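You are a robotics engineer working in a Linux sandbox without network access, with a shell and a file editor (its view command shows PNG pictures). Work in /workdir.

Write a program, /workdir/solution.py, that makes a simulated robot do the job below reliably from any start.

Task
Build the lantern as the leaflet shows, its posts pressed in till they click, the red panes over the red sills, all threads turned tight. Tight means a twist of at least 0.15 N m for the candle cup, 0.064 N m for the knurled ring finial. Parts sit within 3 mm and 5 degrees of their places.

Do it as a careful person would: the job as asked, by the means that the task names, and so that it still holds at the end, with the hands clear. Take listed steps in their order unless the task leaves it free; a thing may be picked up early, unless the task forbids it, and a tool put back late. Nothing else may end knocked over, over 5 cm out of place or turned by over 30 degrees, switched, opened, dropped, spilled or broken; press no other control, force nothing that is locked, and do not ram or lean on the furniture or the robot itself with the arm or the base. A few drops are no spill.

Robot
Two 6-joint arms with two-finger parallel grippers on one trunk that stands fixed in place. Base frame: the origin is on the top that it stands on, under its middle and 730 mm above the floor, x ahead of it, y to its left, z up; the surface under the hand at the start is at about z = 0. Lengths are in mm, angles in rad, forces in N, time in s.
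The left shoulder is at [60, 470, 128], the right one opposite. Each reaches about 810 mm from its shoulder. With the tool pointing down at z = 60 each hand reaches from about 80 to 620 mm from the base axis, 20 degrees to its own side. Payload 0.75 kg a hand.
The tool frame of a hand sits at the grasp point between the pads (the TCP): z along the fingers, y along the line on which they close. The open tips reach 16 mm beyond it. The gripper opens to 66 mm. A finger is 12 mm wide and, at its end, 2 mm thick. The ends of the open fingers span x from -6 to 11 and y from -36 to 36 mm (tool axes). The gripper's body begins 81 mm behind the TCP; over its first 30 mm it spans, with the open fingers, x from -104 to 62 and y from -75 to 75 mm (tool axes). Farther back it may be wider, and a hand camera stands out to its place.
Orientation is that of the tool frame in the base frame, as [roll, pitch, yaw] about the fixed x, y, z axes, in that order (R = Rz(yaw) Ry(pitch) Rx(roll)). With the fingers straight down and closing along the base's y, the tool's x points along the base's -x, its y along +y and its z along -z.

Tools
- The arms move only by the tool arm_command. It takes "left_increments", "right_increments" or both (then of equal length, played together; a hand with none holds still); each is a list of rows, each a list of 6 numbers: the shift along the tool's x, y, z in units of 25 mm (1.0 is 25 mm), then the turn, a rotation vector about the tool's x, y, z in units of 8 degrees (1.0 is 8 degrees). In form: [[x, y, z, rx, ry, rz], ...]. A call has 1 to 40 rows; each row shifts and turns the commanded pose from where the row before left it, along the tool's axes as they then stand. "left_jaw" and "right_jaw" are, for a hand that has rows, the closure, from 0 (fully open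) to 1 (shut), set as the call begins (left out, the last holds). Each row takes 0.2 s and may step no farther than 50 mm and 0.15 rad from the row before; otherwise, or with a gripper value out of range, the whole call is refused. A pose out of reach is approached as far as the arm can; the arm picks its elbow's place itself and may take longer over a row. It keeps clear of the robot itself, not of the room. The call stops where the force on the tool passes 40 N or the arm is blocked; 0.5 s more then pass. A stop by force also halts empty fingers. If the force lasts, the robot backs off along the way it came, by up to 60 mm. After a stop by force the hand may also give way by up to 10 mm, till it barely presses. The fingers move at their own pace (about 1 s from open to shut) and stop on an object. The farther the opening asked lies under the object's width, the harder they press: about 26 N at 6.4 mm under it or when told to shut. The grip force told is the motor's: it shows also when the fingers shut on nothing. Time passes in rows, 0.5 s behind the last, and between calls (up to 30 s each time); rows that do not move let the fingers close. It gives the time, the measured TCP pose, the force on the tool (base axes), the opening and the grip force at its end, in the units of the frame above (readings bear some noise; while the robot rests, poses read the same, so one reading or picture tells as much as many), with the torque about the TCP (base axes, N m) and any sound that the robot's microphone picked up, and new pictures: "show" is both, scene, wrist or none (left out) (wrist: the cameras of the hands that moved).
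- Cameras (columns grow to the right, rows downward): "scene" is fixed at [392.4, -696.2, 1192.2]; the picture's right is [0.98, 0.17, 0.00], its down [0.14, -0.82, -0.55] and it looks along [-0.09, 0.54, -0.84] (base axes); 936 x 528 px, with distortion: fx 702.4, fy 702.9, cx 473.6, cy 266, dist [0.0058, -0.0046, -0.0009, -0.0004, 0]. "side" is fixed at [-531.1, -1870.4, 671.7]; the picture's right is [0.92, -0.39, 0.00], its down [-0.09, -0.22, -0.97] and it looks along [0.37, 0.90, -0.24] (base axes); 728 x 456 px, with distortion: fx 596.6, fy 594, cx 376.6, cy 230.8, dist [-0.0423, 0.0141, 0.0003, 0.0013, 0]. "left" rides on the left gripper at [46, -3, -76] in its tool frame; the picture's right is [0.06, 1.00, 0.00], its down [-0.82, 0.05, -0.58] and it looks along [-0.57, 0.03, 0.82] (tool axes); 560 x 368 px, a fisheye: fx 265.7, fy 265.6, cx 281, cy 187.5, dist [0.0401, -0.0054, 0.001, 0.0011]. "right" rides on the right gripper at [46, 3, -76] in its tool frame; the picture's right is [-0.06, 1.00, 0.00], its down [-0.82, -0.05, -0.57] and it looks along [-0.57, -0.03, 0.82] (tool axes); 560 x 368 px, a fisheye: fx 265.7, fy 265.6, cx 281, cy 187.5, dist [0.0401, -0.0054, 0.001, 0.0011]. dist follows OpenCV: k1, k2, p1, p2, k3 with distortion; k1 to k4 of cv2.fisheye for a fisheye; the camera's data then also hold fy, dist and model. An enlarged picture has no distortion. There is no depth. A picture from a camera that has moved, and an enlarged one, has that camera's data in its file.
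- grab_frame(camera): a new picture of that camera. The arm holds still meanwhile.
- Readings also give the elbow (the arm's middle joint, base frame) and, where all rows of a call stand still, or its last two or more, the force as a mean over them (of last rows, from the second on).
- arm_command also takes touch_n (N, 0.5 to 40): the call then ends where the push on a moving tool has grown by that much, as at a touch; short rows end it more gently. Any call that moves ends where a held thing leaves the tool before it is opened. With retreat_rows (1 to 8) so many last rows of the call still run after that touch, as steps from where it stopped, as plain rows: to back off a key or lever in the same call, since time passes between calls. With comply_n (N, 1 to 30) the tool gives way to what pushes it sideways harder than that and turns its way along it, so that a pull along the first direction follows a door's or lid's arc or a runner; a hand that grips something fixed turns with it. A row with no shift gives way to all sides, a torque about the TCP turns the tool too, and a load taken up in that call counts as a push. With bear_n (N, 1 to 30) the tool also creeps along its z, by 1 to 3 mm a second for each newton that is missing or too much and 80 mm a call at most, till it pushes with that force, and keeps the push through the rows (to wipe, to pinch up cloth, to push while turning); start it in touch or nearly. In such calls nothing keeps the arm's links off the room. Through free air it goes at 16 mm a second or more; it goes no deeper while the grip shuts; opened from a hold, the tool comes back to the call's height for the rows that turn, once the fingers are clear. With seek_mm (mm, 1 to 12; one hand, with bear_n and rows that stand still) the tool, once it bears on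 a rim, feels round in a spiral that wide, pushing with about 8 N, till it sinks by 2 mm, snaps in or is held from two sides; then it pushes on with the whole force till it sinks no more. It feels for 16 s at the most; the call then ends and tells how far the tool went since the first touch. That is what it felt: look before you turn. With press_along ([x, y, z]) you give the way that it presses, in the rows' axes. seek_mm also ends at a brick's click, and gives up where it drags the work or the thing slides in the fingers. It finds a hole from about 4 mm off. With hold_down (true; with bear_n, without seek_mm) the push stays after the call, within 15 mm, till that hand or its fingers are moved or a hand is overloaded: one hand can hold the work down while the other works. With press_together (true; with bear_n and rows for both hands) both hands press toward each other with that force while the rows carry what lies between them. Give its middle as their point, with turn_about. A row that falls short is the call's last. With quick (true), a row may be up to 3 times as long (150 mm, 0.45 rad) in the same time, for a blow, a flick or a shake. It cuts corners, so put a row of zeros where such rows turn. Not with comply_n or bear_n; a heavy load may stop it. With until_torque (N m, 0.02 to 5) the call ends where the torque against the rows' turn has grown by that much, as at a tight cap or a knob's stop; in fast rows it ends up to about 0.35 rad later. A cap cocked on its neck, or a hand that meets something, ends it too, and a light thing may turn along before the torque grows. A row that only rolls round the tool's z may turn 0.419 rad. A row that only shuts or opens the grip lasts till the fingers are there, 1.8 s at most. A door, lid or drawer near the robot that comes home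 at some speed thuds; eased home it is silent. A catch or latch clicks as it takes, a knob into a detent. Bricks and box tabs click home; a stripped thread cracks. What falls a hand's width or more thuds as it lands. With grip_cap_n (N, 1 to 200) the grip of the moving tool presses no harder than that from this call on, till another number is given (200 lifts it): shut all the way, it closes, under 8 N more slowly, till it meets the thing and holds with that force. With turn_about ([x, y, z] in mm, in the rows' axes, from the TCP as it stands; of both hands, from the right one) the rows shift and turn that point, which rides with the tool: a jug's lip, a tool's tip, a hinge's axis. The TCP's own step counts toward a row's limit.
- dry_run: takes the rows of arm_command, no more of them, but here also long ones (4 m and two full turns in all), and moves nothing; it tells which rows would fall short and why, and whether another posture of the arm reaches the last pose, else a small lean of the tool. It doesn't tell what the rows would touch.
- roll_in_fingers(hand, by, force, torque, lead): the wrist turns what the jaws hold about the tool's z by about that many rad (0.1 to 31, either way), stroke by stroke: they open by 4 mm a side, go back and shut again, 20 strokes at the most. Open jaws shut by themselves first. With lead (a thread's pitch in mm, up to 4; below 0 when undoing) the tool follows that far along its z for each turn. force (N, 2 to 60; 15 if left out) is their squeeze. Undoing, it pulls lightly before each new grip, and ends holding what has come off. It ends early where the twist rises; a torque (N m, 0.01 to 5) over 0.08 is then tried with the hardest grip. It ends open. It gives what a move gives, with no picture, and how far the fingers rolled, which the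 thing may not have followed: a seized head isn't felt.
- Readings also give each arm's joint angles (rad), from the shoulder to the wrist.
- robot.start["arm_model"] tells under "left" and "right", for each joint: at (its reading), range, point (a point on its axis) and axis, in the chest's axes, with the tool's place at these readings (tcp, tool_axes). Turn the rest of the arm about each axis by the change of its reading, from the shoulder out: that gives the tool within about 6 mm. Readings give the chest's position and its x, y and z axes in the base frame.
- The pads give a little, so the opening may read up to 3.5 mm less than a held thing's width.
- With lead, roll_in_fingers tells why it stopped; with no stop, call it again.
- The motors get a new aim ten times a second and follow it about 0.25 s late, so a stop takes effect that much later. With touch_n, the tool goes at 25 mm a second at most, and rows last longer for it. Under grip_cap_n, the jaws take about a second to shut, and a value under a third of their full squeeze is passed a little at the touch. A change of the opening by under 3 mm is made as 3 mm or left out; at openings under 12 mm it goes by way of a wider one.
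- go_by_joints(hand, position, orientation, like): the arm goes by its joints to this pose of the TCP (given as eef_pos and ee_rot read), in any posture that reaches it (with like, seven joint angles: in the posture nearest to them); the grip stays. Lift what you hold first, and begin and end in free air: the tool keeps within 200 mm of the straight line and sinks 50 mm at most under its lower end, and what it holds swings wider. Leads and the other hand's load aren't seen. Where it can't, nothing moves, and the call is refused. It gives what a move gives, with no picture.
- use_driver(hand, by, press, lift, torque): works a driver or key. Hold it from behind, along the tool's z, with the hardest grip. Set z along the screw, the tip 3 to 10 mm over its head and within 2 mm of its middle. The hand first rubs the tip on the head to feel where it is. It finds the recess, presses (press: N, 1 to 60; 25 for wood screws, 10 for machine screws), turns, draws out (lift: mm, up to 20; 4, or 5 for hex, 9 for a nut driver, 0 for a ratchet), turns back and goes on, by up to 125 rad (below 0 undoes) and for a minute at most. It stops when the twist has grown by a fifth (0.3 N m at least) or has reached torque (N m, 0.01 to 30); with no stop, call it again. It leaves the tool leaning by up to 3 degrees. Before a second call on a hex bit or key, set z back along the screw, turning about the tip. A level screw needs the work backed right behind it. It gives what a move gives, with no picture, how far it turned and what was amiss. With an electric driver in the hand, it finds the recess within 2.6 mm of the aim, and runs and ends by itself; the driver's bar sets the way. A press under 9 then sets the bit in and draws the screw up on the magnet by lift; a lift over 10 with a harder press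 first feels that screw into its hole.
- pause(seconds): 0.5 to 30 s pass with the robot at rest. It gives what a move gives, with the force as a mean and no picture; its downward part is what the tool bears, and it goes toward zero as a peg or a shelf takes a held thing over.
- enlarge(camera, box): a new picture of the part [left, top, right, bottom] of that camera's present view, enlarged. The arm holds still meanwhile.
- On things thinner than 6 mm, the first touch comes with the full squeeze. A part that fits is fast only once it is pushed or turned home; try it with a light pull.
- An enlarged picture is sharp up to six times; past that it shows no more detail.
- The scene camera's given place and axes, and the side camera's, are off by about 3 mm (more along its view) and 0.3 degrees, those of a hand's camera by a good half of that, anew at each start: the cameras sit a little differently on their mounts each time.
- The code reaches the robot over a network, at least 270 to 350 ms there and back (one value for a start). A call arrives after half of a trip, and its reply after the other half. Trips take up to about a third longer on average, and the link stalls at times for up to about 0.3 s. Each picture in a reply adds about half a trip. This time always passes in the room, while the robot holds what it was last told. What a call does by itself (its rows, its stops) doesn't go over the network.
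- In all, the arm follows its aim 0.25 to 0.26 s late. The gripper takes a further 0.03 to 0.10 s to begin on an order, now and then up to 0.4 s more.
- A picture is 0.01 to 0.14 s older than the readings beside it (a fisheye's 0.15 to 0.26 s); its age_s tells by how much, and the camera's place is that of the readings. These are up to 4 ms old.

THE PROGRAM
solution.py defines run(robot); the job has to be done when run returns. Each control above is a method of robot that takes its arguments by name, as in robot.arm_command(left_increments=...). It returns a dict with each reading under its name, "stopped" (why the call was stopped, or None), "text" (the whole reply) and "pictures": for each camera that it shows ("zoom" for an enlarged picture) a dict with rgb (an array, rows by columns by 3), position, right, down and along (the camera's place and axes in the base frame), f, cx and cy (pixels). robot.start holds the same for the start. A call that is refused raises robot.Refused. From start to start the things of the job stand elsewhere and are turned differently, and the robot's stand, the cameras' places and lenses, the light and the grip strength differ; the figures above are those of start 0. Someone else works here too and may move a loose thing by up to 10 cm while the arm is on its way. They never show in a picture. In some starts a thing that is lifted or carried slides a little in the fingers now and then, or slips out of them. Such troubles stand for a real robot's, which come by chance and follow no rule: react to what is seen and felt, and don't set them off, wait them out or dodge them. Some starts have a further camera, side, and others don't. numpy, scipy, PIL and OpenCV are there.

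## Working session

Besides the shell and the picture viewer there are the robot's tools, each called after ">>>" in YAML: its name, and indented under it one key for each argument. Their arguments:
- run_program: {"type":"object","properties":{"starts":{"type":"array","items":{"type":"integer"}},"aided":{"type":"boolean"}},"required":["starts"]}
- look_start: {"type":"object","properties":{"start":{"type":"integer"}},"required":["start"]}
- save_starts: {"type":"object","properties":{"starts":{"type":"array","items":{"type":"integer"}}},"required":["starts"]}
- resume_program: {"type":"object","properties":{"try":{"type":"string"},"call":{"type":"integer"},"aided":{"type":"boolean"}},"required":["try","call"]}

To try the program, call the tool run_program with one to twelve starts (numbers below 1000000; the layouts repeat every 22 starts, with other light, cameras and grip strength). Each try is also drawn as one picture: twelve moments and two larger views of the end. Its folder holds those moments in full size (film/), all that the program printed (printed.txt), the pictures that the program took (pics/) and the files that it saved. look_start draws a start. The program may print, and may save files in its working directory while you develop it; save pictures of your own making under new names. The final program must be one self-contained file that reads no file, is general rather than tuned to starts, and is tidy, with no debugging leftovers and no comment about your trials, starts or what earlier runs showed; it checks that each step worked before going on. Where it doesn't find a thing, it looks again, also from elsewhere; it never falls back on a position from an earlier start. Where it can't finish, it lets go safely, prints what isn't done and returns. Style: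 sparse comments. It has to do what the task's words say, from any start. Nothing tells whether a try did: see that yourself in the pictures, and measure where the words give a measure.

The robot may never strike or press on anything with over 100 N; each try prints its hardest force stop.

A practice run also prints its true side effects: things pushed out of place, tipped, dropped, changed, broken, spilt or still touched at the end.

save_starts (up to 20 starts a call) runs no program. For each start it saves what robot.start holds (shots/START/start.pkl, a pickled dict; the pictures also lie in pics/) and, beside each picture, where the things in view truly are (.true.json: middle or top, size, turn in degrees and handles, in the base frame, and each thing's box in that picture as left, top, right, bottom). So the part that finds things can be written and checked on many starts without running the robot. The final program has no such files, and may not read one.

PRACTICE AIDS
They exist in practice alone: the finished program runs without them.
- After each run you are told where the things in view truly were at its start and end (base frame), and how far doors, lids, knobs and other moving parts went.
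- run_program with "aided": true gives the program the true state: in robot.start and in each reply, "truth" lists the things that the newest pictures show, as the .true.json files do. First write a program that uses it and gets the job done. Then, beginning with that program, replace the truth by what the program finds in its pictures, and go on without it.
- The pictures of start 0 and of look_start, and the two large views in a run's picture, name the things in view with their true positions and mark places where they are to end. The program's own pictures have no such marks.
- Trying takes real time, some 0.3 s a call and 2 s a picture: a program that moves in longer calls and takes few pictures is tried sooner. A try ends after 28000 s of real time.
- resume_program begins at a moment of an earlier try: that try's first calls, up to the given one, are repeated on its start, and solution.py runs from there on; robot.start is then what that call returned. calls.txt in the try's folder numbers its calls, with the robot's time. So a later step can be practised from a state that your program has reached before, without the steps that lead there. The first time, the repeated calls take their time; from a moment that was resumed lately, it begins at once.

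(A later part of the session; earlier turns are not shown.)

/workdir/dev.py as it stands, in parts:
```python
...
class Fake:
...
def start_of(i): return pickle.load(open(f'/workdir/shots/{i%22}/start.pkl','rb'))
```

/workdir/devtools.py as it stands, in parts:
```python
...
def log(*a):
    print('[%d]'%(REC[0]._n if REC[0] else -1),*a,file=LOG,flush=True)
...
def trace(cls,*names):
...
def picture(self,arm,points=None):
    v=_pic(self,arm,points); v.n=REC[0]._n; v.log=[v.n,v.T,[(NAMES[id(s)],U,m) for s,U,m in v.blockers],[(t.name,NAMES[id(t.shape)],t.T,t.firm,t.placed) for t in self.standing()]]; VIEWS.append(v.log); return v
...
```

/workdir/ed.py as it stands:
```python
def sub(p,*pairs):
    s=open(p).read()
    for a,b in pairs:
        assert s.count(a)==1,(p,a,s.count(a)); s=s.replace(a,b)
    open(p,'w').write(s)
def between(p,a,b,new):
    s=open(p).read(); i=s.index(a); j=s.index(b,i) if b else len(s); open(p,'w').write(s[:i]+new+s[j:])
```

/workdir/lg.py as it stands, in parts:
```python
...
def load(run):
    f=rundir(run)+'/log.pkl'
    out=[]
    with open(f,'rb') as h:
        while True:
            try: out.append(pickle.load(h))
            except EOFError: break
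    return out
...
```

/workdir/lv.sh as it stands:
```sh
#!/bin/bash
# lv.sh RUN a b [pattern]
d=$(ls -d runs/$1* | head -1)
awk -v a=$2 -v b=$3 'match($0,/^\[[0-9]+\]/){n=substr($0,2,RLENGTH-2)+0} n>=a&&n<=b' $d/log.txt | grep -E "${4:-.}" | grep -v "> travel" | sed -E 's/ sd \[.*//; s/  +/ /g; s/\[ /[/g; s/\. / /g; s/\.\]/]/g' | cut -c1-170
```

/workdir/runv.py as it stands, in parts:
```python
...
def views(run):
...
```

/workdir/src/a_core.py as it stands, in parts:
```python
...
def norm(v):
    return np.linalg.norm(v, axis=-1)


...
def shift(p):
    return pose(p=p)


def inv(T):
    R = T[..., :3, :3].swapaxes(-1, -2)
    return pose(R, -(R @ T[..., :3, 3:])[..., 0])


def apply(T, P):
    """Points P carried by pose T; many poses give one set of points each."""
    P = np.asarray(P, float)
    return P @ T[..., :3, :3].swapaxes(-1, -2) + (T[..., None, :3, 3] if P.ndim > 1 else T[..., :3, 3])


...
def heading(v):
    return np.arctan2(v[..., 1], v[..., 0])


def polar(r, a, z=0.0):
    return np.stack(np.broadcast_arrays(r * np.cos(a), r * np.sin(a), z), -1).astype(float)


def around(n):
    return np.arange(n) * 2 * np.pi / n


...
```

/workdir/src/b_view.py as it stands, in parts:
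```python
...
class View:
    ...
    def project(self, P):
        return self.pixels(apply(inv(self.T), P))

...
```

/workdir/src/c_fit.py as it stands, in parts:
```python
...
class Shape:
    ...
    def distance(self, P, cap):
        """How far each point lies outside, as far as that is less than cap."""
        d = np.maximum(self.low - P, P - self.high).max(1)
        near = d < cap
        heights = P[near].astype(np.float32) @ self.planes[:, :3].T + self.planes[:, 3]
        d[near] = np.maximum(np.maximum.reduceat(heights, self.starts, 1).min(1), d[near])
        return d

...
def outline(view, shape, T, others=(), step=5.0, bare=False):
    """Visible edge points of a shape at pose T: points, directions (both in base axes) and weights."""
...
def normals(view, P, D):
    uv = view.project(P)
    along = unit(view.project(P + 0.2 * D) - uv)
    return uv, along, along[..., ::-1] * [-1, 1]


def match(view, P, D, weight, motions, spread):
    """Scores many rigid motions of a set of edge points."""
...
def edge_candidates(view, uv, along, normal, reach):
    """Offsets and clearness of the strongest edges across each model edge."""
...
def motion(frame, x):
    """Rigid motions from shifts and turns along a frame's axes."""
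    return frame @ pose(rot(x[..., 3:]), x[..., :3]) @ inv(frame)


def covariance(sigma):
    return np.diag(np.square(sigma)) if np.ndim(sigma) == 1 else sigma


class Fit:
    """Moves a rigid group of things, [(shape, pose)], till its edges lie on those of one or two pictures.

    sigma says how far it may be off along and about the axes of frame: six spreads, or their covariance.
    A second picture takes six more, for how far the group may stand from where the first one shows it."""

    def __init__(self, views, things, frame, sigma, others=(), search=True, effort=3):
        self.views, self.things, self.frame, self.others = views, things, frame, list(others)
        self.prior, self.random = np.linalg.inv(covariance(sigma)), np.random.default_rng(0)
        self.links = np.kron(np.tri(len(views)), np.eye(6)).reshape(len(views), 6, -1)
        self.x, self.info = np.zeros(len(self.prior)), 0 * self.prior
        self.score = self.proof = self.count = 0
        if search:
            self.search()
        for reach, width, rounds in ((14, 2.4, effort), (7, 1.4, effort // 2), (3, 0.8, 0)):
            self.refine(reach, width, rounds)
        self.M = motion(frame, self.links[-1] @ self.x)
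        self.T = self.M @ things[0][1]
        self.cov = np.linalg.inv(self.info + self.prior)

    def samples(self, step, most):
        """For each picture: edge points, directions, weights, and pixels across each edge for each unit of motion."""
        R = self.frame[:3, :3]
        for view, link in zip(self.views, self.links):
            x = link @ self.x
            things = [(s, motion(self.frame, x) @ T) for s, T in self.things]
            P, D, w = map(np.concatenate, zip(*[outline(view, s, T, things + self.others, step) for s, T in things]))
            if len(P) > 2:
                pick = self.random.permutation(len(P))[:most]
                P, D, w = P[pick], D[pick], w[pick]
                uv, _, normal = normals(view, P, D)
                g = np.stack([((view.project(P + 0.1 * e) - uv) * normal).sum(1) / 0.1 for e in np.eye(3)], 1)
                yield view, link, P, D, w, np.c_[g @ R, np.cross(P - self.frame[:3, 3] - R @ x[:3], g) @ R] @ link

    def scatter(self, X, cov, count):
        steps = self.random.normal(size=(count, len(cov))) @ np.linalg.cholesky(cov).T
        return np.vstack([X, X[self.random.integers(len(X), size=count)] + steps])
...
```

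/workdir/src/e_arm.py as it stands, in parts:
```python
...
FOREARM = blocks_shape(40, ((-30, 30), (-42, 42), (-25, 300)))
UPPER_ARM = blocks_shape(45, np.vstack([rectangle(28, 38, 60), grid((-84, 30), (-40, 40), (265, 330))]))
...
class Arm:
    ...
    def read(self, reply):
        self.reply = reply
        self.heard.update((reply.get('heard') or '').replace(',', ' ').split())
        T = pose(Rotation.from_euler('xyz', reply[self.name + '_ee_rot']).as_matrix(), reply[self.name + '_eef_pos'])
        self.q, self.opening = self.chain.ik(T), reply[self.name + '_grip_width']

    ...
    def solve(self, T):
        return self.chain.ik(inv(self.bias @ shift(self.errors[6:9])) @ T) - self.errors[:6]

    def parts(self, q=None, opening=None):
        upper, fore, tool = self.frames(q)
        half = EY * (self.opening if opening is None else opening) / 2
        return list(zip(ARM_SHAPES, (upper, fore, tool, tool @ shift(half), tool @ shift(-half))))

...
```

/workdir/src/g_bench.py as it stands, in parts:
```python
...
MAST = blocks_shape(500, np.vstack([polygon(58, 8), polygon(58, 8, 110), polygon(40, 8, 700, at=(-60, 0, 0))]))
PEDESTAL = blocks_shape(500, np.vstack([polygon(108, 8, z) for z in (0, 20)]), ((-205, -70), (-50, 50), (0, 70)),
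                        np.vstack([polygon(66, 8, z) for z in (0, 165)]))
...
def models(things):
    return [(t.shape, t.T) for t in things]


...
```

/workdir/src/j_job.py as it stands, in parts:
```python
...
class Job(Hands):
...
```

View /workdir/v/a.png

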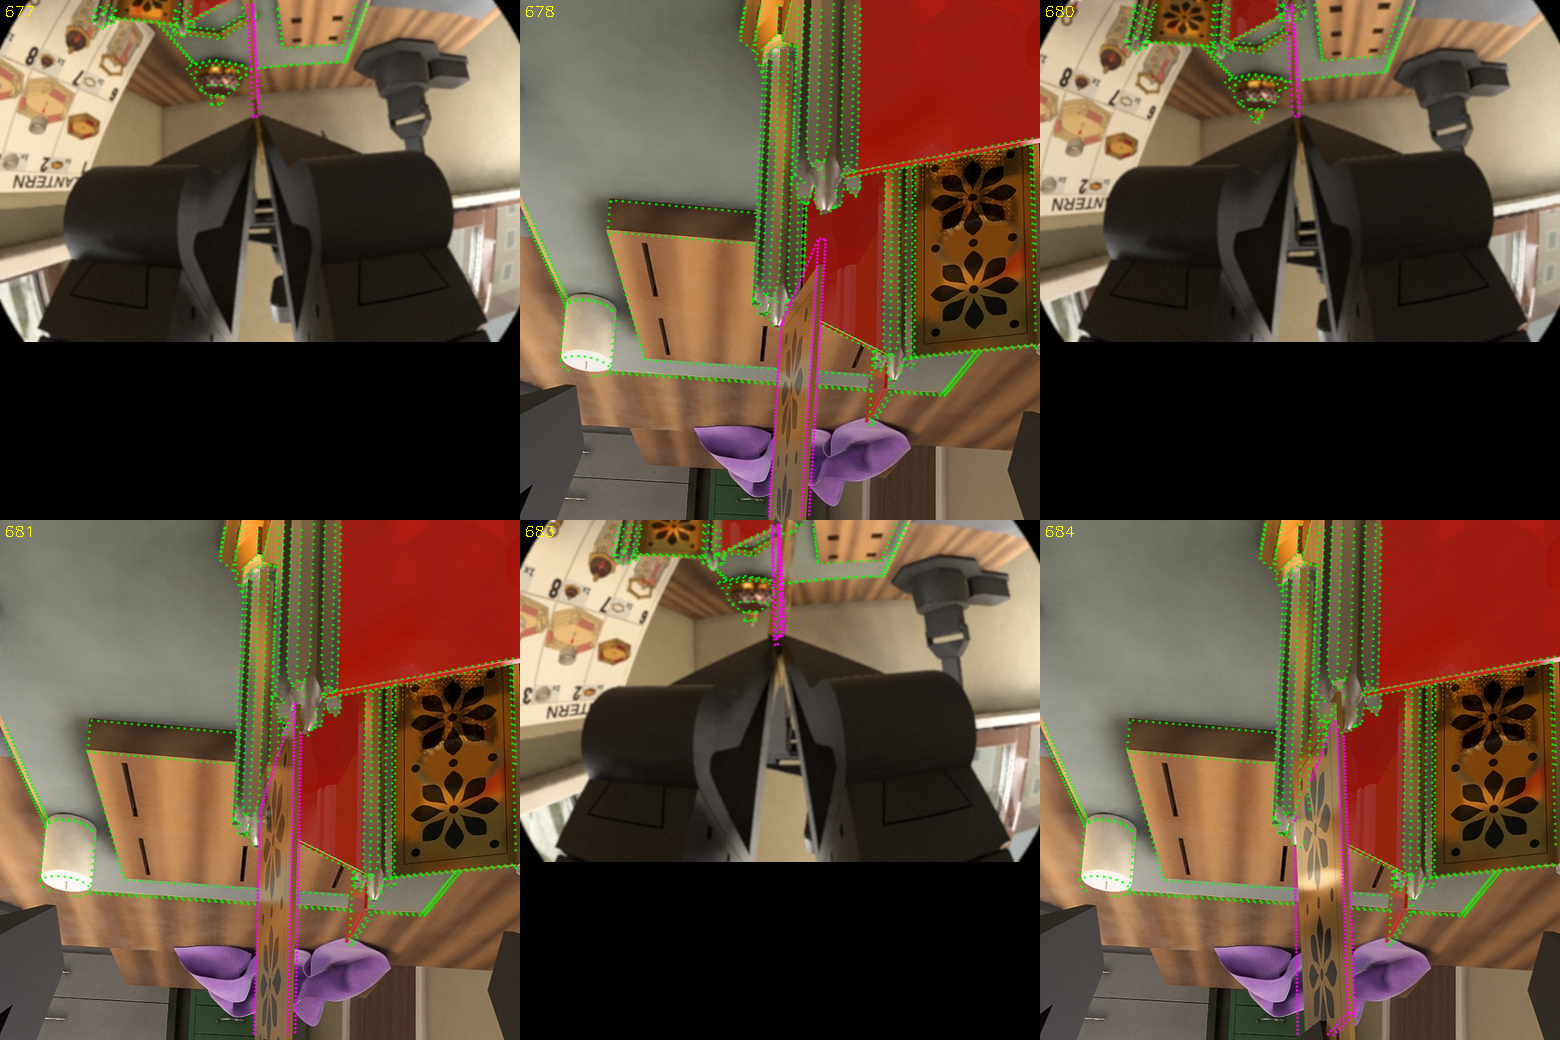

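```bash
cd /workdir && ./lv.sh 017_start30 85 171 '=turn|=measure|=feel|=track|trouble' | cut -c1-90 | paste - - | column -t -s$'\t'; ./lv.sh 017_start31 70 223 '=turn|=measure|=feel|=track|trouble in mount' | cut -c1-90 | paste - - | column -t -s$'\t'; ./lv.sh 017_start30 1290 1320 '=turn|=measure|=feel|settle|!!' | cut -c1-120
```

```text
[1297] =measure 4.00
[1307] settle False calls 9 left [-232.6 258 -209 -9.9 12.7 17.7]
[1311] !! left stopped: stopped in row 3 (left hand): the arm was blocked (hand on the robot's body); the commanded posebash: column: command not found
bash: column: command not found
```

```bash
cd /workdir && ./lv.sh 017_start30 85 171 '=turn|=measure|=feel|=track|trouble' | sed 's/lean.*span//' | paste - - -; echo; ./lv.sh 017_start31 70 223 '=turn|=measure|=feel|=track|trouble in mount' | sed 's/lean.*span//'| paste - - - 
```

```text
[103] =measure 5.22	[107] =turn 0.06  4.8 w 42.8 [-1 2 6]	[108] =turn 0.06  4.8 w 42.5 [-3 3 4]
[109] =turn 0.04  4.8 w 42.5 [1 1 4]	[110] =turn 0.04  4.8 w 42.5 [-1 0 3]	[111] =turn 0.02  4.8 w 42.5 [1 -0 4]
[112] =turn 0.01  4.8 w 42.5 [-0 1 3]	[113] =turn 0.03  4.8 w 42.5 [-2 2 4]	[114] =turn 0.04  4.8 w 42.5 [-1 0 4]
[115] =turn 0.05  4.8 w 42.5 [-2 2 5]	[116] =turn 0.05  4.8 w 42.5 [-1 0 3]	[117] =turn 0.07  4.8 w 42.5 [-3 2 2]
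[118] =turn 0.04  4.8 w 42.2 [-2 -0 3]	[119] =turn 0.04  4.8 w 41.8 [2 -2 8]	[120] =turn 0.07  4.8 w 41.8 [0 -0 4]
[121] =turn 0.03  4.8 w 41.8 [3 -2 7]	[122] =turn 0.10  4.8 w 41.8 [1 -1 4]	[123] =turn 0.06  4.8 w 41.8 [1 -2 5]
[127] =measure 4.35	[130] =turn 0.08  4.8 w 41.8 [3 -4 -3]	[134] =measure 3.60
[137] =turn 0.00  4.8 w 41.8 [2 1 1]	[141] =measure 2.84	[144] =turn 0.03  4.8 w 41.8 [4 -4 1]
[148] =measure 2.06	[151] =turn 0.03  4.8 w 42.2 [4 -3 0]	[155] =measure 1.40
[158] =turn 0.00  4.8 w 42.2 [5 -6 -1]	[162] =measure 1.14	[164] =turn 0.40  4.8 w 42.5 [-1 -0 5]
[167] =feel 0.39	[171] =track [1.3 0.6 0 0 0 -1.3]	

[87] =measure 5.30	[90] =turn 0.05  4.8 w 42.8 [3 -2 -3]	[91] =turn 0.05  4.8 w 42.8 [-1 2 -0]
[92] =turn 0.04  4.8 w 42.8 [-2 4 -3]	[93] =turn 0.05  4.8 w 42.8 [-5 6 1]	[94] =turn 0.04  4.8 w 42.8 [2 -2 -4]
[95] =turn 0.05  4.8 w 42.8 [-2 2 -6]	[96] =turn 0.07  4.8 w 42.8 [-4 4 -1]	[97] =turn 0.07  4.8 w 42.8 [3 -6 -2]
[98] =turn 0.04  4.8 w 42.8 [4 -6 -1]	[99] =turn 0.03  4.8 w 42.8 [-3 5 -3]	[100] =turn 0.06  4.8 w 42.8 [1 -1 -5]
[101] =turn 0.04  4.8 w 42.8 [4 -7 -1]	[102] =turn 0.06  4.8 w 42.8 [-0 -0 -7]	[103] =turn 0.05  4.8 w 42.8 [5 -6 -1]
[104] =turn 0.00  4.8 w 42.5 [1 -2 -0]	[105] =turn 0.06  4.8 w 42.5 [2 -3 -3]	[106] =turn 0.07  4.8 w 42.5 [2 -3 -4]
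[110] =measure 4.37	[115] =turn 0.05  4.8 w 41.8 [3 -4 0]	[119] =measure 3.60
[123] =turn 0.06  4.8 w 41.8 [4 -6 1]	[127] =measure 2.86	[131] =turn 0.09  4.8 w 41.8 [2 -4 2]
[135] =measure 2.13	[139] =turn 0.06  4.8 w 41.8 [4 -7 -0]	[143] =measure 1.42
[148] ! trouble in mount the hand was stopped at the candle cup	[153] =track [5.9 -19.9 0 0 0 -11.8]	[156] =measure 1.44
[162] =turn 0.27  4.8 w 42.5 [-2 -2 3]	[163] =turn 0.19  4.8 w 41.8 [-4 2 1]	[164] ! trouble in mount the fingers slid off the candle cup
[167] =track [13.5 -15.1 0 0 0 -17.6]	[171] =measure 1.51	[176] =turn 0.26  4.8 w 42.2 [-1 -4 2]
[177] =turn 0.15  4.8 w 42.2 [-6 2 1]	[178] ! trouble in mount the fingers slid off the candle cup	[181] =track [17.7 -13.1 0 0 0 -19.8]
[185] =measure 1.42	[188] =turn 0.27  4.8 w 41.8 [-3 2 -0]	[189] =turn 0.29  4.8 w 42.2 [-5 6 -3]
[190] =turn 0.16  4.8 w 41.8 [-4 2 -2]	[191] =turn 0.09  4.8 w 40.5 [-7 8 -1]	[192] ! trouble in mount the fingers slid off the candle cup
[198] =track [31 -12.7 0 0 0 -42 ]	[201] =measure 1.51	[204] =turn 0.31  4.8 w 42.5 [-2 -2 2]
[205] =turn 0.21  4.8 w 41.8 [-5 2 0]	[206] ! trouble in mount the fingers slid off the candle cup	[209] =track [35.4 -10.3 0 0 0 -44.5]
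[213] =measure 1.58	[216] =turn 0.35  4.8 w 42.5 [-0 0 0]	[217] =turn 0.28  4.8 w 42.5 [-6 6 -0]
[218] =turn 0.14  4.8 w 41.8 [-2 -1 2]	[219] =turn 0.15  4.8 w 40.8 [-6 6 0]	[220] ! trouble in mount the fingers slid off the candle cup
```

```bash
cd /workdir && export OMP_NUM_THREADS=1 OPENBLAS_NUM_THREADS=1 && python - <<'EOF'
from ed import *
between('src/c_fit.py','def covariance(sigma):',None,'''def covariance(sigma):
    return np.diag(np.square(sigma)) if np.ndim(sigma) == 1 else sigma


def carry(cov, A, B):
    """The covariance of a motion, given along the axes of frame A, along those of frame B."""
    T = inv(B) @ A
    R = T[:3, :3]
    J = np.block([[R, np.cross(T[:3, 3], R.T).T], [0 * R, R]])
    return J @ covariance(cov) @ J.T


class Fit:
    """Moves a rigid group of things, [(shape, pose)], till its edges lie on those of a picture.

    sigma says how far it may be off along and about the axes of frame: six spreads, or their covariance.
    score is the share of its edges that were met, proof the same for the direction in which fewest were."""

    def __init__(self, view, things, frame, sigma, others=(), search=True, effort=3):
        self.view, self.things, self.frame, self.others = view, things, frame, list(others)
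        self.prior, self.random = np.linalg.inv(covariance(sigma)), np.random.default_rng(0)
        self.x, self.info = np.zeros(6), np.zeros((6, 6))
        self.score = self.proof = self.count = 0
        if search:
            self.search()
        for reach, width, rounds in ((14, 2.4, effort), (7, 1.4, effort // 2), (3, 0.8, 0))[not effort:]:
            self.refine(reach, width, rounds)
        self.M = motion(frame, self.x)
        self.T = self.M @ things[0][1]
        self.cov = np.linalg.inv(self.info + self.prior)

    def samples(self, step, most):
        """Edge points, their directions and weights, and the pixels across each edge for each unit of motion."""
        view, R = self.view, self.frame[:3, :3]
        things = [(s, motion(self.frame, self.x) @ T) for s, T in self.things]
        P, D, w = map(np.concatenate, zip(*[outline(view, s, T, things + self.others, step) for s, T in things]))
        pick = self.random.permutation(len(P))[:most]
        P, D, w = P[pick], D[pick], w[pick]
        uv, _, normal = normals(view, P, D)
        g = np.stack([((view.project(P + 0.1 * e) - uv) * normal).sum(1) / 0.1 for e in np.eye(3)], 1)
        return P, D, w, np.c_[g @ R, np.cross(P - self.frame[:3, 3] - R @ self.x[:3], g) @ R]

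    def scatter(self, X, cov, count):
        steps = self.random.normal(size=(count, 6)) @ np.linalg.cholesky(cov).T
        return np.vstack([X, X[self.random.integers(len(X), size=count)] + steps])

    def search(self):
        """Tries many motions at random, from coarse to fine."""
        P, D, w, J = self.samples(6, 260)
        if len(P) < 3:
            return
        H, X, cov = J.T @ J / len(J), self.x[None], 1.7 * np.linalg.inv(self.prior)
        spread = np.sqrt(np.trace(H @ cov))
        for tolerance in [t for t in (16, 10, 6, 4) if t < 0.6 * spread] + [2.5, 2.5]:
            X = self.scatter(X, cov, 1500)
            score = match(self.view, P, D, w, motion(self.frame, X), tolerance) / w.sum()
            X = X[np.argsort(0.004 * (X @ self.prior * X).sum(1) - score)[:25]]
            cov = np.linalg.inv(H / (0.3 * tolerance) ** 2 + 4 * self.prior)
        self.x = X[0]

    def refine(self, reach, width, rounds):
        """Draws the edges to the nearest in the picture; close parallel ones mislead, hence rounds of many starts."""
        P, D, w, J = self.samples(5, 400 if rounds else 3000)
        if len(P) < 3:
            return
        uv, along, normal = normals(self.view, P, D)
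        offset, clear = (np.float32(v).T[:, None] for v in edge_candidates(self.view, uv, along, normal, reach))
        squares, w, J = (J[:, :, None] * J[:, None]).reshape(len(J), -1), np.float32(w), np.float32(J)

        def nearness(X, s):
            misses = offset - np.float32(X - self.x) @ J.T
            return clear * np.exp(np.maximum(np.float32(-0.5 / s ** 2) * misses ** 2, -30))

        X = np.array([self.x, 0 * self.x] if rounds else [self.x])
        for turn in range(max(rounds, 1)):
            cov = np.linalg.inv(squares.mean(0).reshape(6, 6) * ((4 + 2 * turn) / reach) ** 2 + self.prior)
            X = self.scatter(X, cov, 60 * bool(rounds))
            for s in np.geomspace(width, 0.5 * width, 6):
                near = nearness(X, s)
                found = near.sum(0) + 1e-12
                k = w * found / (found + 0.12) / (12 * s * s)
                info = (k @ squares).reshape(-1, 6, 6)
                pull = (k * (near * offset).sum(0) / found) @ J - self.prior @ self.x
                X = self.x + np.linalg.solve(info + self.prior, pull[..., None])[..., 0]
            met = np.minimum(1.5 * nearness(X, 1.0).max(0), 1)
            order = np.unique(np.round((X @ self.prior * X).sum(1) - met @ w / 3, 1), return_index=True)[1]
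            X, met, self.info = X[order[:6]], met[order[0]], info[order[0]]
        self.x, self.score, self.count = X[0], met @ w / w.sum(), len(w)
        sectors = w[:, None] * np.cos(heading(normal)[:, None] - around(6) / 2) ** 8
        self.proof = (met @ sectors / (sectors.sum(0) + 2)).min()
''')
EOF
cat > b6.py <<'EOF'
"""offline: scores of right and of spurious fits"""
from runv import *
from collections import defaultdict
NAMES={id(v):k for k,v in list(globals().items()) if isinstance(v,Shape)}
rng=np.random.default_rng(0); S=defaultdict(list)
for run in sys.argv[1:]:
  V=views(run); last={}
  for n,v in V.items():
    sig=tuple(np.round(v.T[:3,3]/20))
    if last.get(v.cam)==sig or n<50: continue
    last[v.cam]=sig; z='zoom' if v.zoom else 'wide'
    def off(d): return shift(polar(d,rng.uniform(0,7)))
    for label,marks in (('lantern',[t for t in v.things if t.placed]),('all',[t for t in v.things if t.firm]))[:2-v.zoom]:
        rest=models(t for t in v.things if t not in marks); fr=shift(apply(v.T,[0,20,85])); sg=np.repeat([2.2,.01],3)
        f=Fit(v,models(marks),fr,sg,rest); O=off(45); g=Fit(v,[(s,O@T) for s,T in models(marks)],fr,2.5*sg,rest)
        if f.count>40: S[label,z].append((f.score,f.proof,g.score*(g.count>40),g.proof*(g.count>40),n))
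    for s,T,sc in v.fits[-1:]:
        rest=[(t.shape,t.T) for t in v.things if not(t.shape is s and norm(t.T[:3,3]-T[:3,3])<40)]; sg=[3,3,3,.04,.04,.04]
        f=Fit(v,[(s,T)],shift(apply(T,s.middle)),sg,rest); T=off(40)@T; g=Fit(v,[(s,T)],shift(apply(T,s.middle)),sg,rest)
        S[NAMES[id(s)],z].append((f.score,f.proof,g.score,g.proof,n))
for k,a in sorted(S.items()):
    a=np.array(a); print('%-8s%s %3d'%(*k,len(a)),'right score',np.percentile(a[:,0],[0,10,50]),'proof',np.percentile(a[:,1],[0,10,50]),' wrong score',np.percentile(a[:,2],[50,90,100]),'proof',np.percentile(a[:,3],[50,90,100]),'worst',a[a[:,0].argmin(),4])
EOF
python b6.py 017_start30 > o1.txt & python b6.py 017_start31 016_start21 > o2.txt; wait; cat o1.txt o2.txt
```

```text
CANDLE  wide   5 right score [0.75 0.78 0.84] proof [0.53 0.56 0.7 ]  wrong score [0.34 0.52 0.53] proof [0.15 0.28 0.34] worst 195.0
CANDLE  zoom   1 right score [0.9 0.9 0.9] proof [0.75 0.75 0.75]  wrong score [0.33 0.33 0.33] proof [0.2 0.2 0.2] worst 187.0
CUP     wide  10 right score [0.83 0.84 0.87] proof [0.74 0.75 0.79]  wrong score [0.3  0.33 0.35] proof [0.16 0.22 0.24] worst 103.0
CUP     zoom   2 right score [0.92 0.93 0.93] proof [0.87 0.88 0.88]  wrong score [0.3  0.34 0.35] proof [0.16 0.18 0.19] worst 170.0
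DOME    wide  22 right score [0.79 0.85 0.91] proof [0.71 0.72 0.82]  wrong score [0.36 0.42 0.47] proof [0.26 0.32 0.41] worst 1152.0
DOME    zoom   5 right score [0.78 0.79 0.81] proof [0.7  0.71 0.73]  wrong score [0.39 0.4  0.4 ] proof [0.34 0.36 0.36] worst 1263.0
FINIAL  wide   8 right score [0.6  0.61 0.69] proof [0.47 0.47 0.49]  wrong score [0.23 0.36 0.45] proof [0.1  0.21 0.33] worst 1270.0
FINIAL  zoom   1 right score [0.65 0.65 0.65] proof [0.46 0.46 0.46]  wrong score [0. 0. 0.] proof [0. 0. 0.] worst 1278.0
KNURL   wide   1 right score [0.87 0.87 0.87] proof [0.64 0.64 0.64]  wrong score [0.34 0.34 0.34] proof [0.18 0.18 0.18] worst 1297.0
PANE    wide  60 right score [0.35 0.6  0.75] proof [0.   0.09 0.21]  wrong score [0.4  0.68 0.9 ] proof [0.04 0.23 0.36] worst 741.0
PANE    zoom   5 right score [0.82 0.84 0.9 ] proof [0.1  0.2  0.56]  wrong score [0.55 0.67 0.73] proof [0.2  0.35 0.4 ] worst 622.0
POST    wide  31 right score [0.77 0.82 0.86] proof [0.71 0.72 0.79]  wrong score [0.29 0.43 0.5 ] proof [0.12 0.29 0.38] worst 343.0
POST    zoom   6 right score [0.85 0.86 0.9 ] proof [0.62 0.63 0.7 ]  wrong score [0.33 0.48 0.48] proof [0.16 0.25 0.26] worst 263.0
RING    wide   4 right score [0.94 0.94 0.97] proof [0.85 0.85 0.89]  wrong score [0.32 0.37 0.39] proof [0.21 0.31 0.34] worst 944.0
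RING    zoom   3 right score [0.94 0.94 0.94] proof [0.89 0.9  0.9 ]  wrong score [0.36 0.38 0.39] proof [0.29 0.31 0.31] worst 961.0
all     wide 147 right score [0.38 0.67 0.78] proof [0.   0.45 0.69]  wrong score [0.47 0.61 0.71] proof [0.3  0.41 0.57] worst 1314.0
lantern wide 104 right score [0.56 0.62 0.73] proof [0.31 0.5  0.64]  wrong score [0.4  0.51 0.62] proof [0.28 0.41 0.49] worst 1267.0
lantern zoom  23 right score [0.67 0.7  0.82] proof [0.4  0.49 0.76]  wrong score [0.35 0.43 0.53] proof [0.25 0.39 0.46] worst 961.0
BASE    wide   9 right score [0.31 0.32 0.39] proof [0.23 0.25 0.34]  wrong score [0.25 0.33 0.35] proof [0.2  0.25 0.25] worst 195.0
CANDLE  wide   6 right score [0.73 0.73 0.86] proof [0.58 0.59 0.72]  wrong score [0.36 0.39 0.4 ] proof [0.23 0.25 0.26] worst 176.0
CANDLE  zoom   1 right score [0.89 0.89 0.89] proof [0.74 0.74 0.74]  wrong score [0.28 0.28 0.28] proof [0.15 0.15 0.15] worst 169.0
CUP     wide  19 right score [0.79 0.82 0.85] proof [0.59 0.71 0.77]  wrong score [0.29 0.32 0.38] proof [0.19 0.23 0.28] worst 51.0
CUP     zoom   5 right score [0.81 0.85 0.92] proof [0.73 0.76 0.82]  wrong score [0.27 0.43 0.51] proof [0.18 0.2  0.22] worst 61.0
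DOME    wide   5 right score [0.88 0.89 0.91] proof [0.81 0.81 0.85]  wrong score [0.41 0.45 0.46] proof [0.26 0.31 0.33] worst 815.0
FINIAL  wide   8 right score [0.64 0.65 0.76] proof [0.5  0.51 0.56]  wrong score [0.35 0.61 0.81] proof [0.19 0.3  0.36] worst 925.0
FINIAL  zoom   4 right score [0.7 0.7 0.7] proof [0.4  0.43 0.55]  wrong score [0.34 0.47 0.48] proof [0.16 0.35 0.38] worst 882.0
PANE    wide  93 right score [0.34 0.6  0.73] proof [0.   0.07 0.21]  wrong score [0.37 0.63 0.78] proof [0.04 0.23 0.47] worst 487.0
PANE    zoom  16 right score [0.45 0.71 0.83] proof [0.11 0.24 0.47]  wrong score [0.49 0.74 0.99] proof [0.2  0.31 0.49] worst 719.0
POST    wide  60 right score [0.78 0.8  0.85] proof [0.62 0.71 0.77]  wrong score [0.32 0.5  0.57] proof [0.17 0.28 0.4 ] worst 373.0
POST    zoom  12 right score [0.82 0.84 0.87] proof [0.53 0.54 0.66]  wrong score [0.33 0.46 0.57] proof [0.2  0.28 0.3 ] worst 390.0
RING    wide   4 right score [0.87 0.87 0.93] proof [0.8  0.81 0.86]  wrong score [0.32 0.35 0.36] proof [0.18 0.22 0.23] worst 796.0
RING    zoom   2 right score [0.84 0.84 0.85] proof [0.76 0.76 0.77]  wrong score [0.33 0.35 0.35] proof [0.26 0.3  0.31] worst 804.0
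all     wide 217 right score [0.44 0.6  0.74] proof [0.   0.46 0.65]  wrong score [0.44 0.54 0.78] proof [0.3  0.41 0.52] worst 195.0
lantern wide 186 right score [0.3  0.53 0.7 ] proof [0.22 0.39 0.61]  wrong score [0.42 0.55 0.68] proof [0.28 0.42 0.55] worst 195.0
lantern zoom  40 right score [0.26 0.7  0.78] proof [0.23 0.52 0.7 ]  wrong score [0.39 0.48 0.56] proof [0.23 0.32 0.4 ] worst 235.0
```

```bash
cd /workdir && python - <<'EOF'
from lg import *
L=load('017_start30')
for e in L:
    t=e['r'].get('text','')
    if 'reach' in t or e['r'].get('stopped'): print(e['n'],[l for l in t.split('\n') if not l.startswith(('right_','chest','left_','clock'))])
EOF
cat lg.py | head -30
```

```text
68 ["left hand out of reach, approached as far as the arm can: row 5 (row 5: the arm would meet the robot's body; short by 5.0 mm and 0.0 rad)", "left joints allow a turn about the tool's z of: [1.571, 0.0]"]
1298 ['left hand out of reach, approached as far as the arm can: row 1 (row 1: the arm is stretched; short by 13.0 mm and 0.017 rad)', "left joints allow a turn about the tool's z of: [4.363, -1.571]"]
1307 ["left hand out of reach, approached as far as the arm can: row 1 (row 1: the arm would meet the robot's body; short by 23.0 mm and 0.035 rad)", "left joints allow a turn about the tool's z of: [4.887, -1.047]", 'the left upper arm leant on something, up to 27 N']
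1309 ["left hand out of reach, approached as far as the arm can: row 1 (row 1: the arm would meet the robot's body; short by 6.0 mm and 0.017 rad)", "left joints allow a turn about the tool's z of: [1.047, 0.0]", 'the left upper arm leant on something, up to 30 N', 'hardest press of base, trunk or arm so far: 31 N']
1311 ["left joints allow a turn about the tool's z of: [2.269, -1.047]", 'the left upper arm leant on something, up to 53 N', 'hardest press of base, trunk or arm so far: 52 N', 'stops so far: 1', "stopped in row 3 (left hand): the arm was blocked (hand on the robot's body); the commanded pose is now the measured one"]
import pickle,cv2,numpy as np,glob
def rundir(run): return sorted(glob.glob(f'/workdir/runs/{run}*'),key=len)[0]
def load(run):
    f=rundir(run)+'/log.pkl'
    out=[]
    with open(f,'rb') as h:
        while True:
            try: out.append(pickle.load(h))
            except EOFError: break
    return out
def pic(e,c=None):
    ps=e['r']['pictures']; p=dict(ps[c or list(ps)[0]])
    p['rgb']=cv2.imdecode(np.frombuffer(p['rgb'],np.uint8),1)[...,::-1].copy(); return p
```

```bash
cd /workdir && ./lv.sh 017_start30 62 76; python - <<'EOF'
from lg import *
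L=load('017_start30')
for e in L[65:73]:
    r=e['r']; print(e['n'],e['name'],len(e['kw'].get('left_increments',[])),r.get('left_eef_pos'),r.get('left_joint angles'),r.get('left_contact_force'))
EOF
```

```text
[62] < lay_out cpu 11.5
[62] < ready_finial cpu 11.6
[62] FOUND dome (array([532., 458., 54]), 7)
[62] FOUND crown ring (array([444., 260., 15]), 0)
[62] FOUND candle (array([193., -284., 20]), 90)
[62] FOUND candle cup (array([214., 508., 19]), 0)
[62] FOUND finial (array([182., -0., 10]), 104)
[62] CHECKPOINT survey cpu 103 real 828 rss 446
[62] STEP 0 candle cup
[62] > mount 
[62] > take candle cup left 
[62] > approach candle cup left 
[64] look left score 0.82 corr [0.4 0.7 1.1 -0 -0.2 0 ]
[64] fit CUP score 0.85/0.76 n 122 x [0.3 -1.1 -1.7 -0.3 0.5 -0.5]
[67] look left score 0.86 corr [-0.1 -0.3 0.1 0 -0 -0 ]
[67] fit CUP score 0.91/0.84 n 149 x [0 -0 -0.7 0.2 -0.1 0.1]
[71] settle False calls 3 left [1.5 -0.2 4.5 0.2 -0 0.8]
[72] =grip left (0,) 41.8
[74] look left score 0.82 corr [0.1 0.3 0.1 0.1 -0 0.1]
[74] fit CUP score 0.91/0.84 n 149 x [-0.1 0.2 0.3 -0.1 -0.3 0 ]
[74] =take candle cup left lean 10 w 41.8 hold [-0 0.2 4.9 -0.1 -0 0.8]
[74] > insert left 
[74] > bring left 
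[75] > vantage right 
[76] > line_up left 
65 arm_command 5 [224.7, 505.7, 79.8] [-0.419, -0.377, 0.0, 2.494, 0.185, 1.216, 0.389] [-2.2, -1.3, -1.1]
66 arm_command 6 [222.1, 503.9, 54.0] [-0.403, -0.328, 0.0, 2.555, 0.185, 1.1, 0.389] [-1.0, 0.7, 2.0]
67 grab_frame 0 None None None
68 arm_command 7 [220.6, 502.2, 41.3] [-0.4, -0.302, 0.0, 2.588, 0.192, 1.035, 0.394] [0.1, 0.9, 2.6]
69 arm_command 7 [219.8, 502.6, 40.7] [-0.398, -0.3, 0.0, 2.588, 0.185, 1.035, 0.4] [0.5, 0.2, 1.1]
70 arm_command 7 [220.6, 501.8, 40.4] [-0.389, -0.3, 0.0, 2.59, 0.185, 1.031, 0.415] [0.7, 0.8, 1.1]
71 arm_command 7 [220.1, 502.1, 40.4] [-0.394, -0.3, 0.0, 2.59, 0.187, 1.033, 0.415] [1.0, 1.2, 1.8]
72 arm_command 3 [220.0, 502.2, 40.4] [-0.394, -0.3, 0.0, 2.59, 0.187, 1.033, 0.415] [0.2, -0.3, 1.2]
```

```bash
cd /workdir && export OMP_NUM_THREADS=1 OPENBLAS_NUM_THREADS=1 && python - <<'EOF'
from dev import *
import re
j=Job(Fake(start_of(8)))
for d in sorted(glob.glob('runs/*/log.pkl')):
  run=d.split('/')[1]
  try: L=load(run)
  except Exception: continue
  for e in L:
    t=e['r'].get('text','')
    m=re.search(r'(left|right) hand out of reach.*',t)
    if m:
        arm=j.arms[m.group(1)=='right']; arm.read(e['r']); parts=arm.parts(); P=np.vstack([apply(T,s.points) for s,T in parts[2:]]); F=apply(parts[1][1],FOREARM.points)
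        print(run,e['n'],m.group(0)[58:150],arm.q,'ped %.0f upper %.0f mast %.0f'%(PEDESTAL.distance(apply(inv(arm.foot),P),99).min(),UPPER_ARM.distance(apply(inv(parts[0][1]),P),99).min(),MAST.distance(P,99).min()))
L=load('017_start30')
for n in (66,72):
    arm=j.arms[0]; arm.read(L[n]['r']); parts=arm.parts(); P=np.vstack([apply(T,s.points) for s,T in parts[2:]]); d=PEDESTAL.distance(apply(inv(arm.foot),P),99); print(n,d.min(),P[d.argmin()])
EOF
```

```text
005_start14 100 row 11 (row 11: the arm is stretched; short by 5.0 mm and 0.105 rad) [-0.99  1.22  0.04 -0.    1.87 -0.79] ped 292 upper 165 mast 252
005_start14 106 row 6 (row 6: the arm is stretched; short by 6.0 mm and 0.087 rad) [-0.93  1.15  0.11 -0.01  1.84  0.07] ped 283 upper 165 mast 262
006_start21 1 row 8 (row 8: joint 5 at its end (1 is at the shoulder); short by 24.0 mm and 0.0 rad) [-0.91  0.35  0.63  0.    2.19 -0.91] ped 200 upper 104 mast 155
006_start7 1 row 5 (row 5: joint 5 at its end (1 is at the shoulder); short by 5.0 mm and 0.0 rad) [-0.89  0.38  0.6  -0.    2.19 -0.89] ped 199 upper 105 mast 164
006_start9 1 row 8 (row 8: joint 5 at its end (1 is at the shoulder); short by 23.0 mm and 0.0 rad) [-0.88  0.16  0.81  0.    2.2  -0.88] ped 218 upper 124 mast 159
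009_start19 53 row 9 (row 9: the arm would meet the other arm; short by 6.0 mm and 0.0 rad) [-0.95  0.74  0.62  0.04  1.21  0.04] ped 252 upper 180 mast 240
009_start19 54 row 3 (row 3: the arm would meet the other arm; short by 12.0 mm and 0.017 rad) [-0.95  0.74  0.62  0.04  1.19  0.04] ped 253 upper 180 mast 240
009_start19 55 row 3 (row 3: the arm would meet the other arm; short by 6.0 mm and 0.0 rad) [-0.95  0.72  0.66  0.03  1.16  0.03] ped 251 upper 178 mast 239
009_start19 56 row 1 (row 1: the arm would meet the other arm; short by 8.0 mm and 0.017 rad) [-0.95  0.72  0.66  0.03  1.16  0.03] ped 251 upper 178 mast 239
009_start19 57 row 1 (row 1: the arm would meet the other arm; short by 9.0 mm and 0.017 rad) [-0.95  0.72  0.66  0.03  1.16  0.03] ped 251 upper 178 mast 239
009_start19 58 row 1 (row 1: the arm would meet the other arm; short by 10.0 mm and 0.017 rad) [-0.95  0.72  0.66  0.03  1.16  0.03] ped 251 upper 178 mast 239
009_start19 59 row 1 (row 1: the arm would meet the other arm; short by 10.0 mm and 0.017 rad) [-0.95  0.72  0.66  0.03  1.16  0.03] ped 251 upper 178 mast 239
009_start19 60 row 1 (row 1: the arm would meet the other arm; short by 10.0 mm and 0.017 rad) [-0.95  0.72  0.66  0.03  1.16  0.03] ped 251 upper 178 mast 239
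009_start19 61 row 1 (row 1: the arm would meet the other arm; short by 10.0 mm and 0.017 rad) [-0.95  0.72  0.66  0.03  1.16  0.03] ped 251 upper 178 mast 239
009_start19 62 row 2 (row 2: the arm would meet the other arm; short by 11.0 mm and 0.017 rad) [-0.95  0.72  0.66  0.03  1.15  0.03] ped 251 upper 177 mast 238
009_start19 63 row 1 (row 1: the arm would meet the other arm; short by 6.0 mm and 0.017 rad) [-0.95  0.72  0.66  0.03  1.15  0.03] ped 251 upper 177 mast 239
009_start19 64 row 3 (row 3: the arm would meet the other arm; short by 4.0 mm and 0.017 rad) [-0.95  0.72  0.67  0.03  1.15  0.03] ped 250 upper 177 mast 238
009_start19 65 row 1 (row 1: the arm would meet the other arm; short by 7.0 mm and 0.017 rad) [-0.95  0.72  0.67  0.03  1.15  0.03] ped 250 upper 177 mast 238
017_start30 68 row 5 (row 5: the arm would meet the robot's body; short by 5.0 mm and 0.0 rad) [ 0.4  -0.11  2.39 -0.19  1.03 -0.4 ] ped 31 upper 83 mast 393
017_start30 1298 row 1 (row 1: the arm is stretched; short by 13.0 mm and 0.017 rad) [-1.01  0.97  0.    0.32  2.15 -1.34] ped 217 upper 139 mast 219
017_start30 1307 row 1 (row 1: the arm would meet the robot's body; short by 23.0 mm and 0.035 rad) [-1.   -0.22  2.48 -0.01  0.91 -1.94] ped 19 upper 67 mast 207
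017_start30 1309 row 1 (row 1: the arm would meet the robot's body; short by 6.0 mm and 0.017 rad) [-1.   -0.22  2.54 -0.01  0.88 -1.91] ped 3 upper 60 mast 219
66 33.83665466308594 [184.75 518.57  51.26]
72 33.33192443847656 [186.41 513.24  50.53]
```

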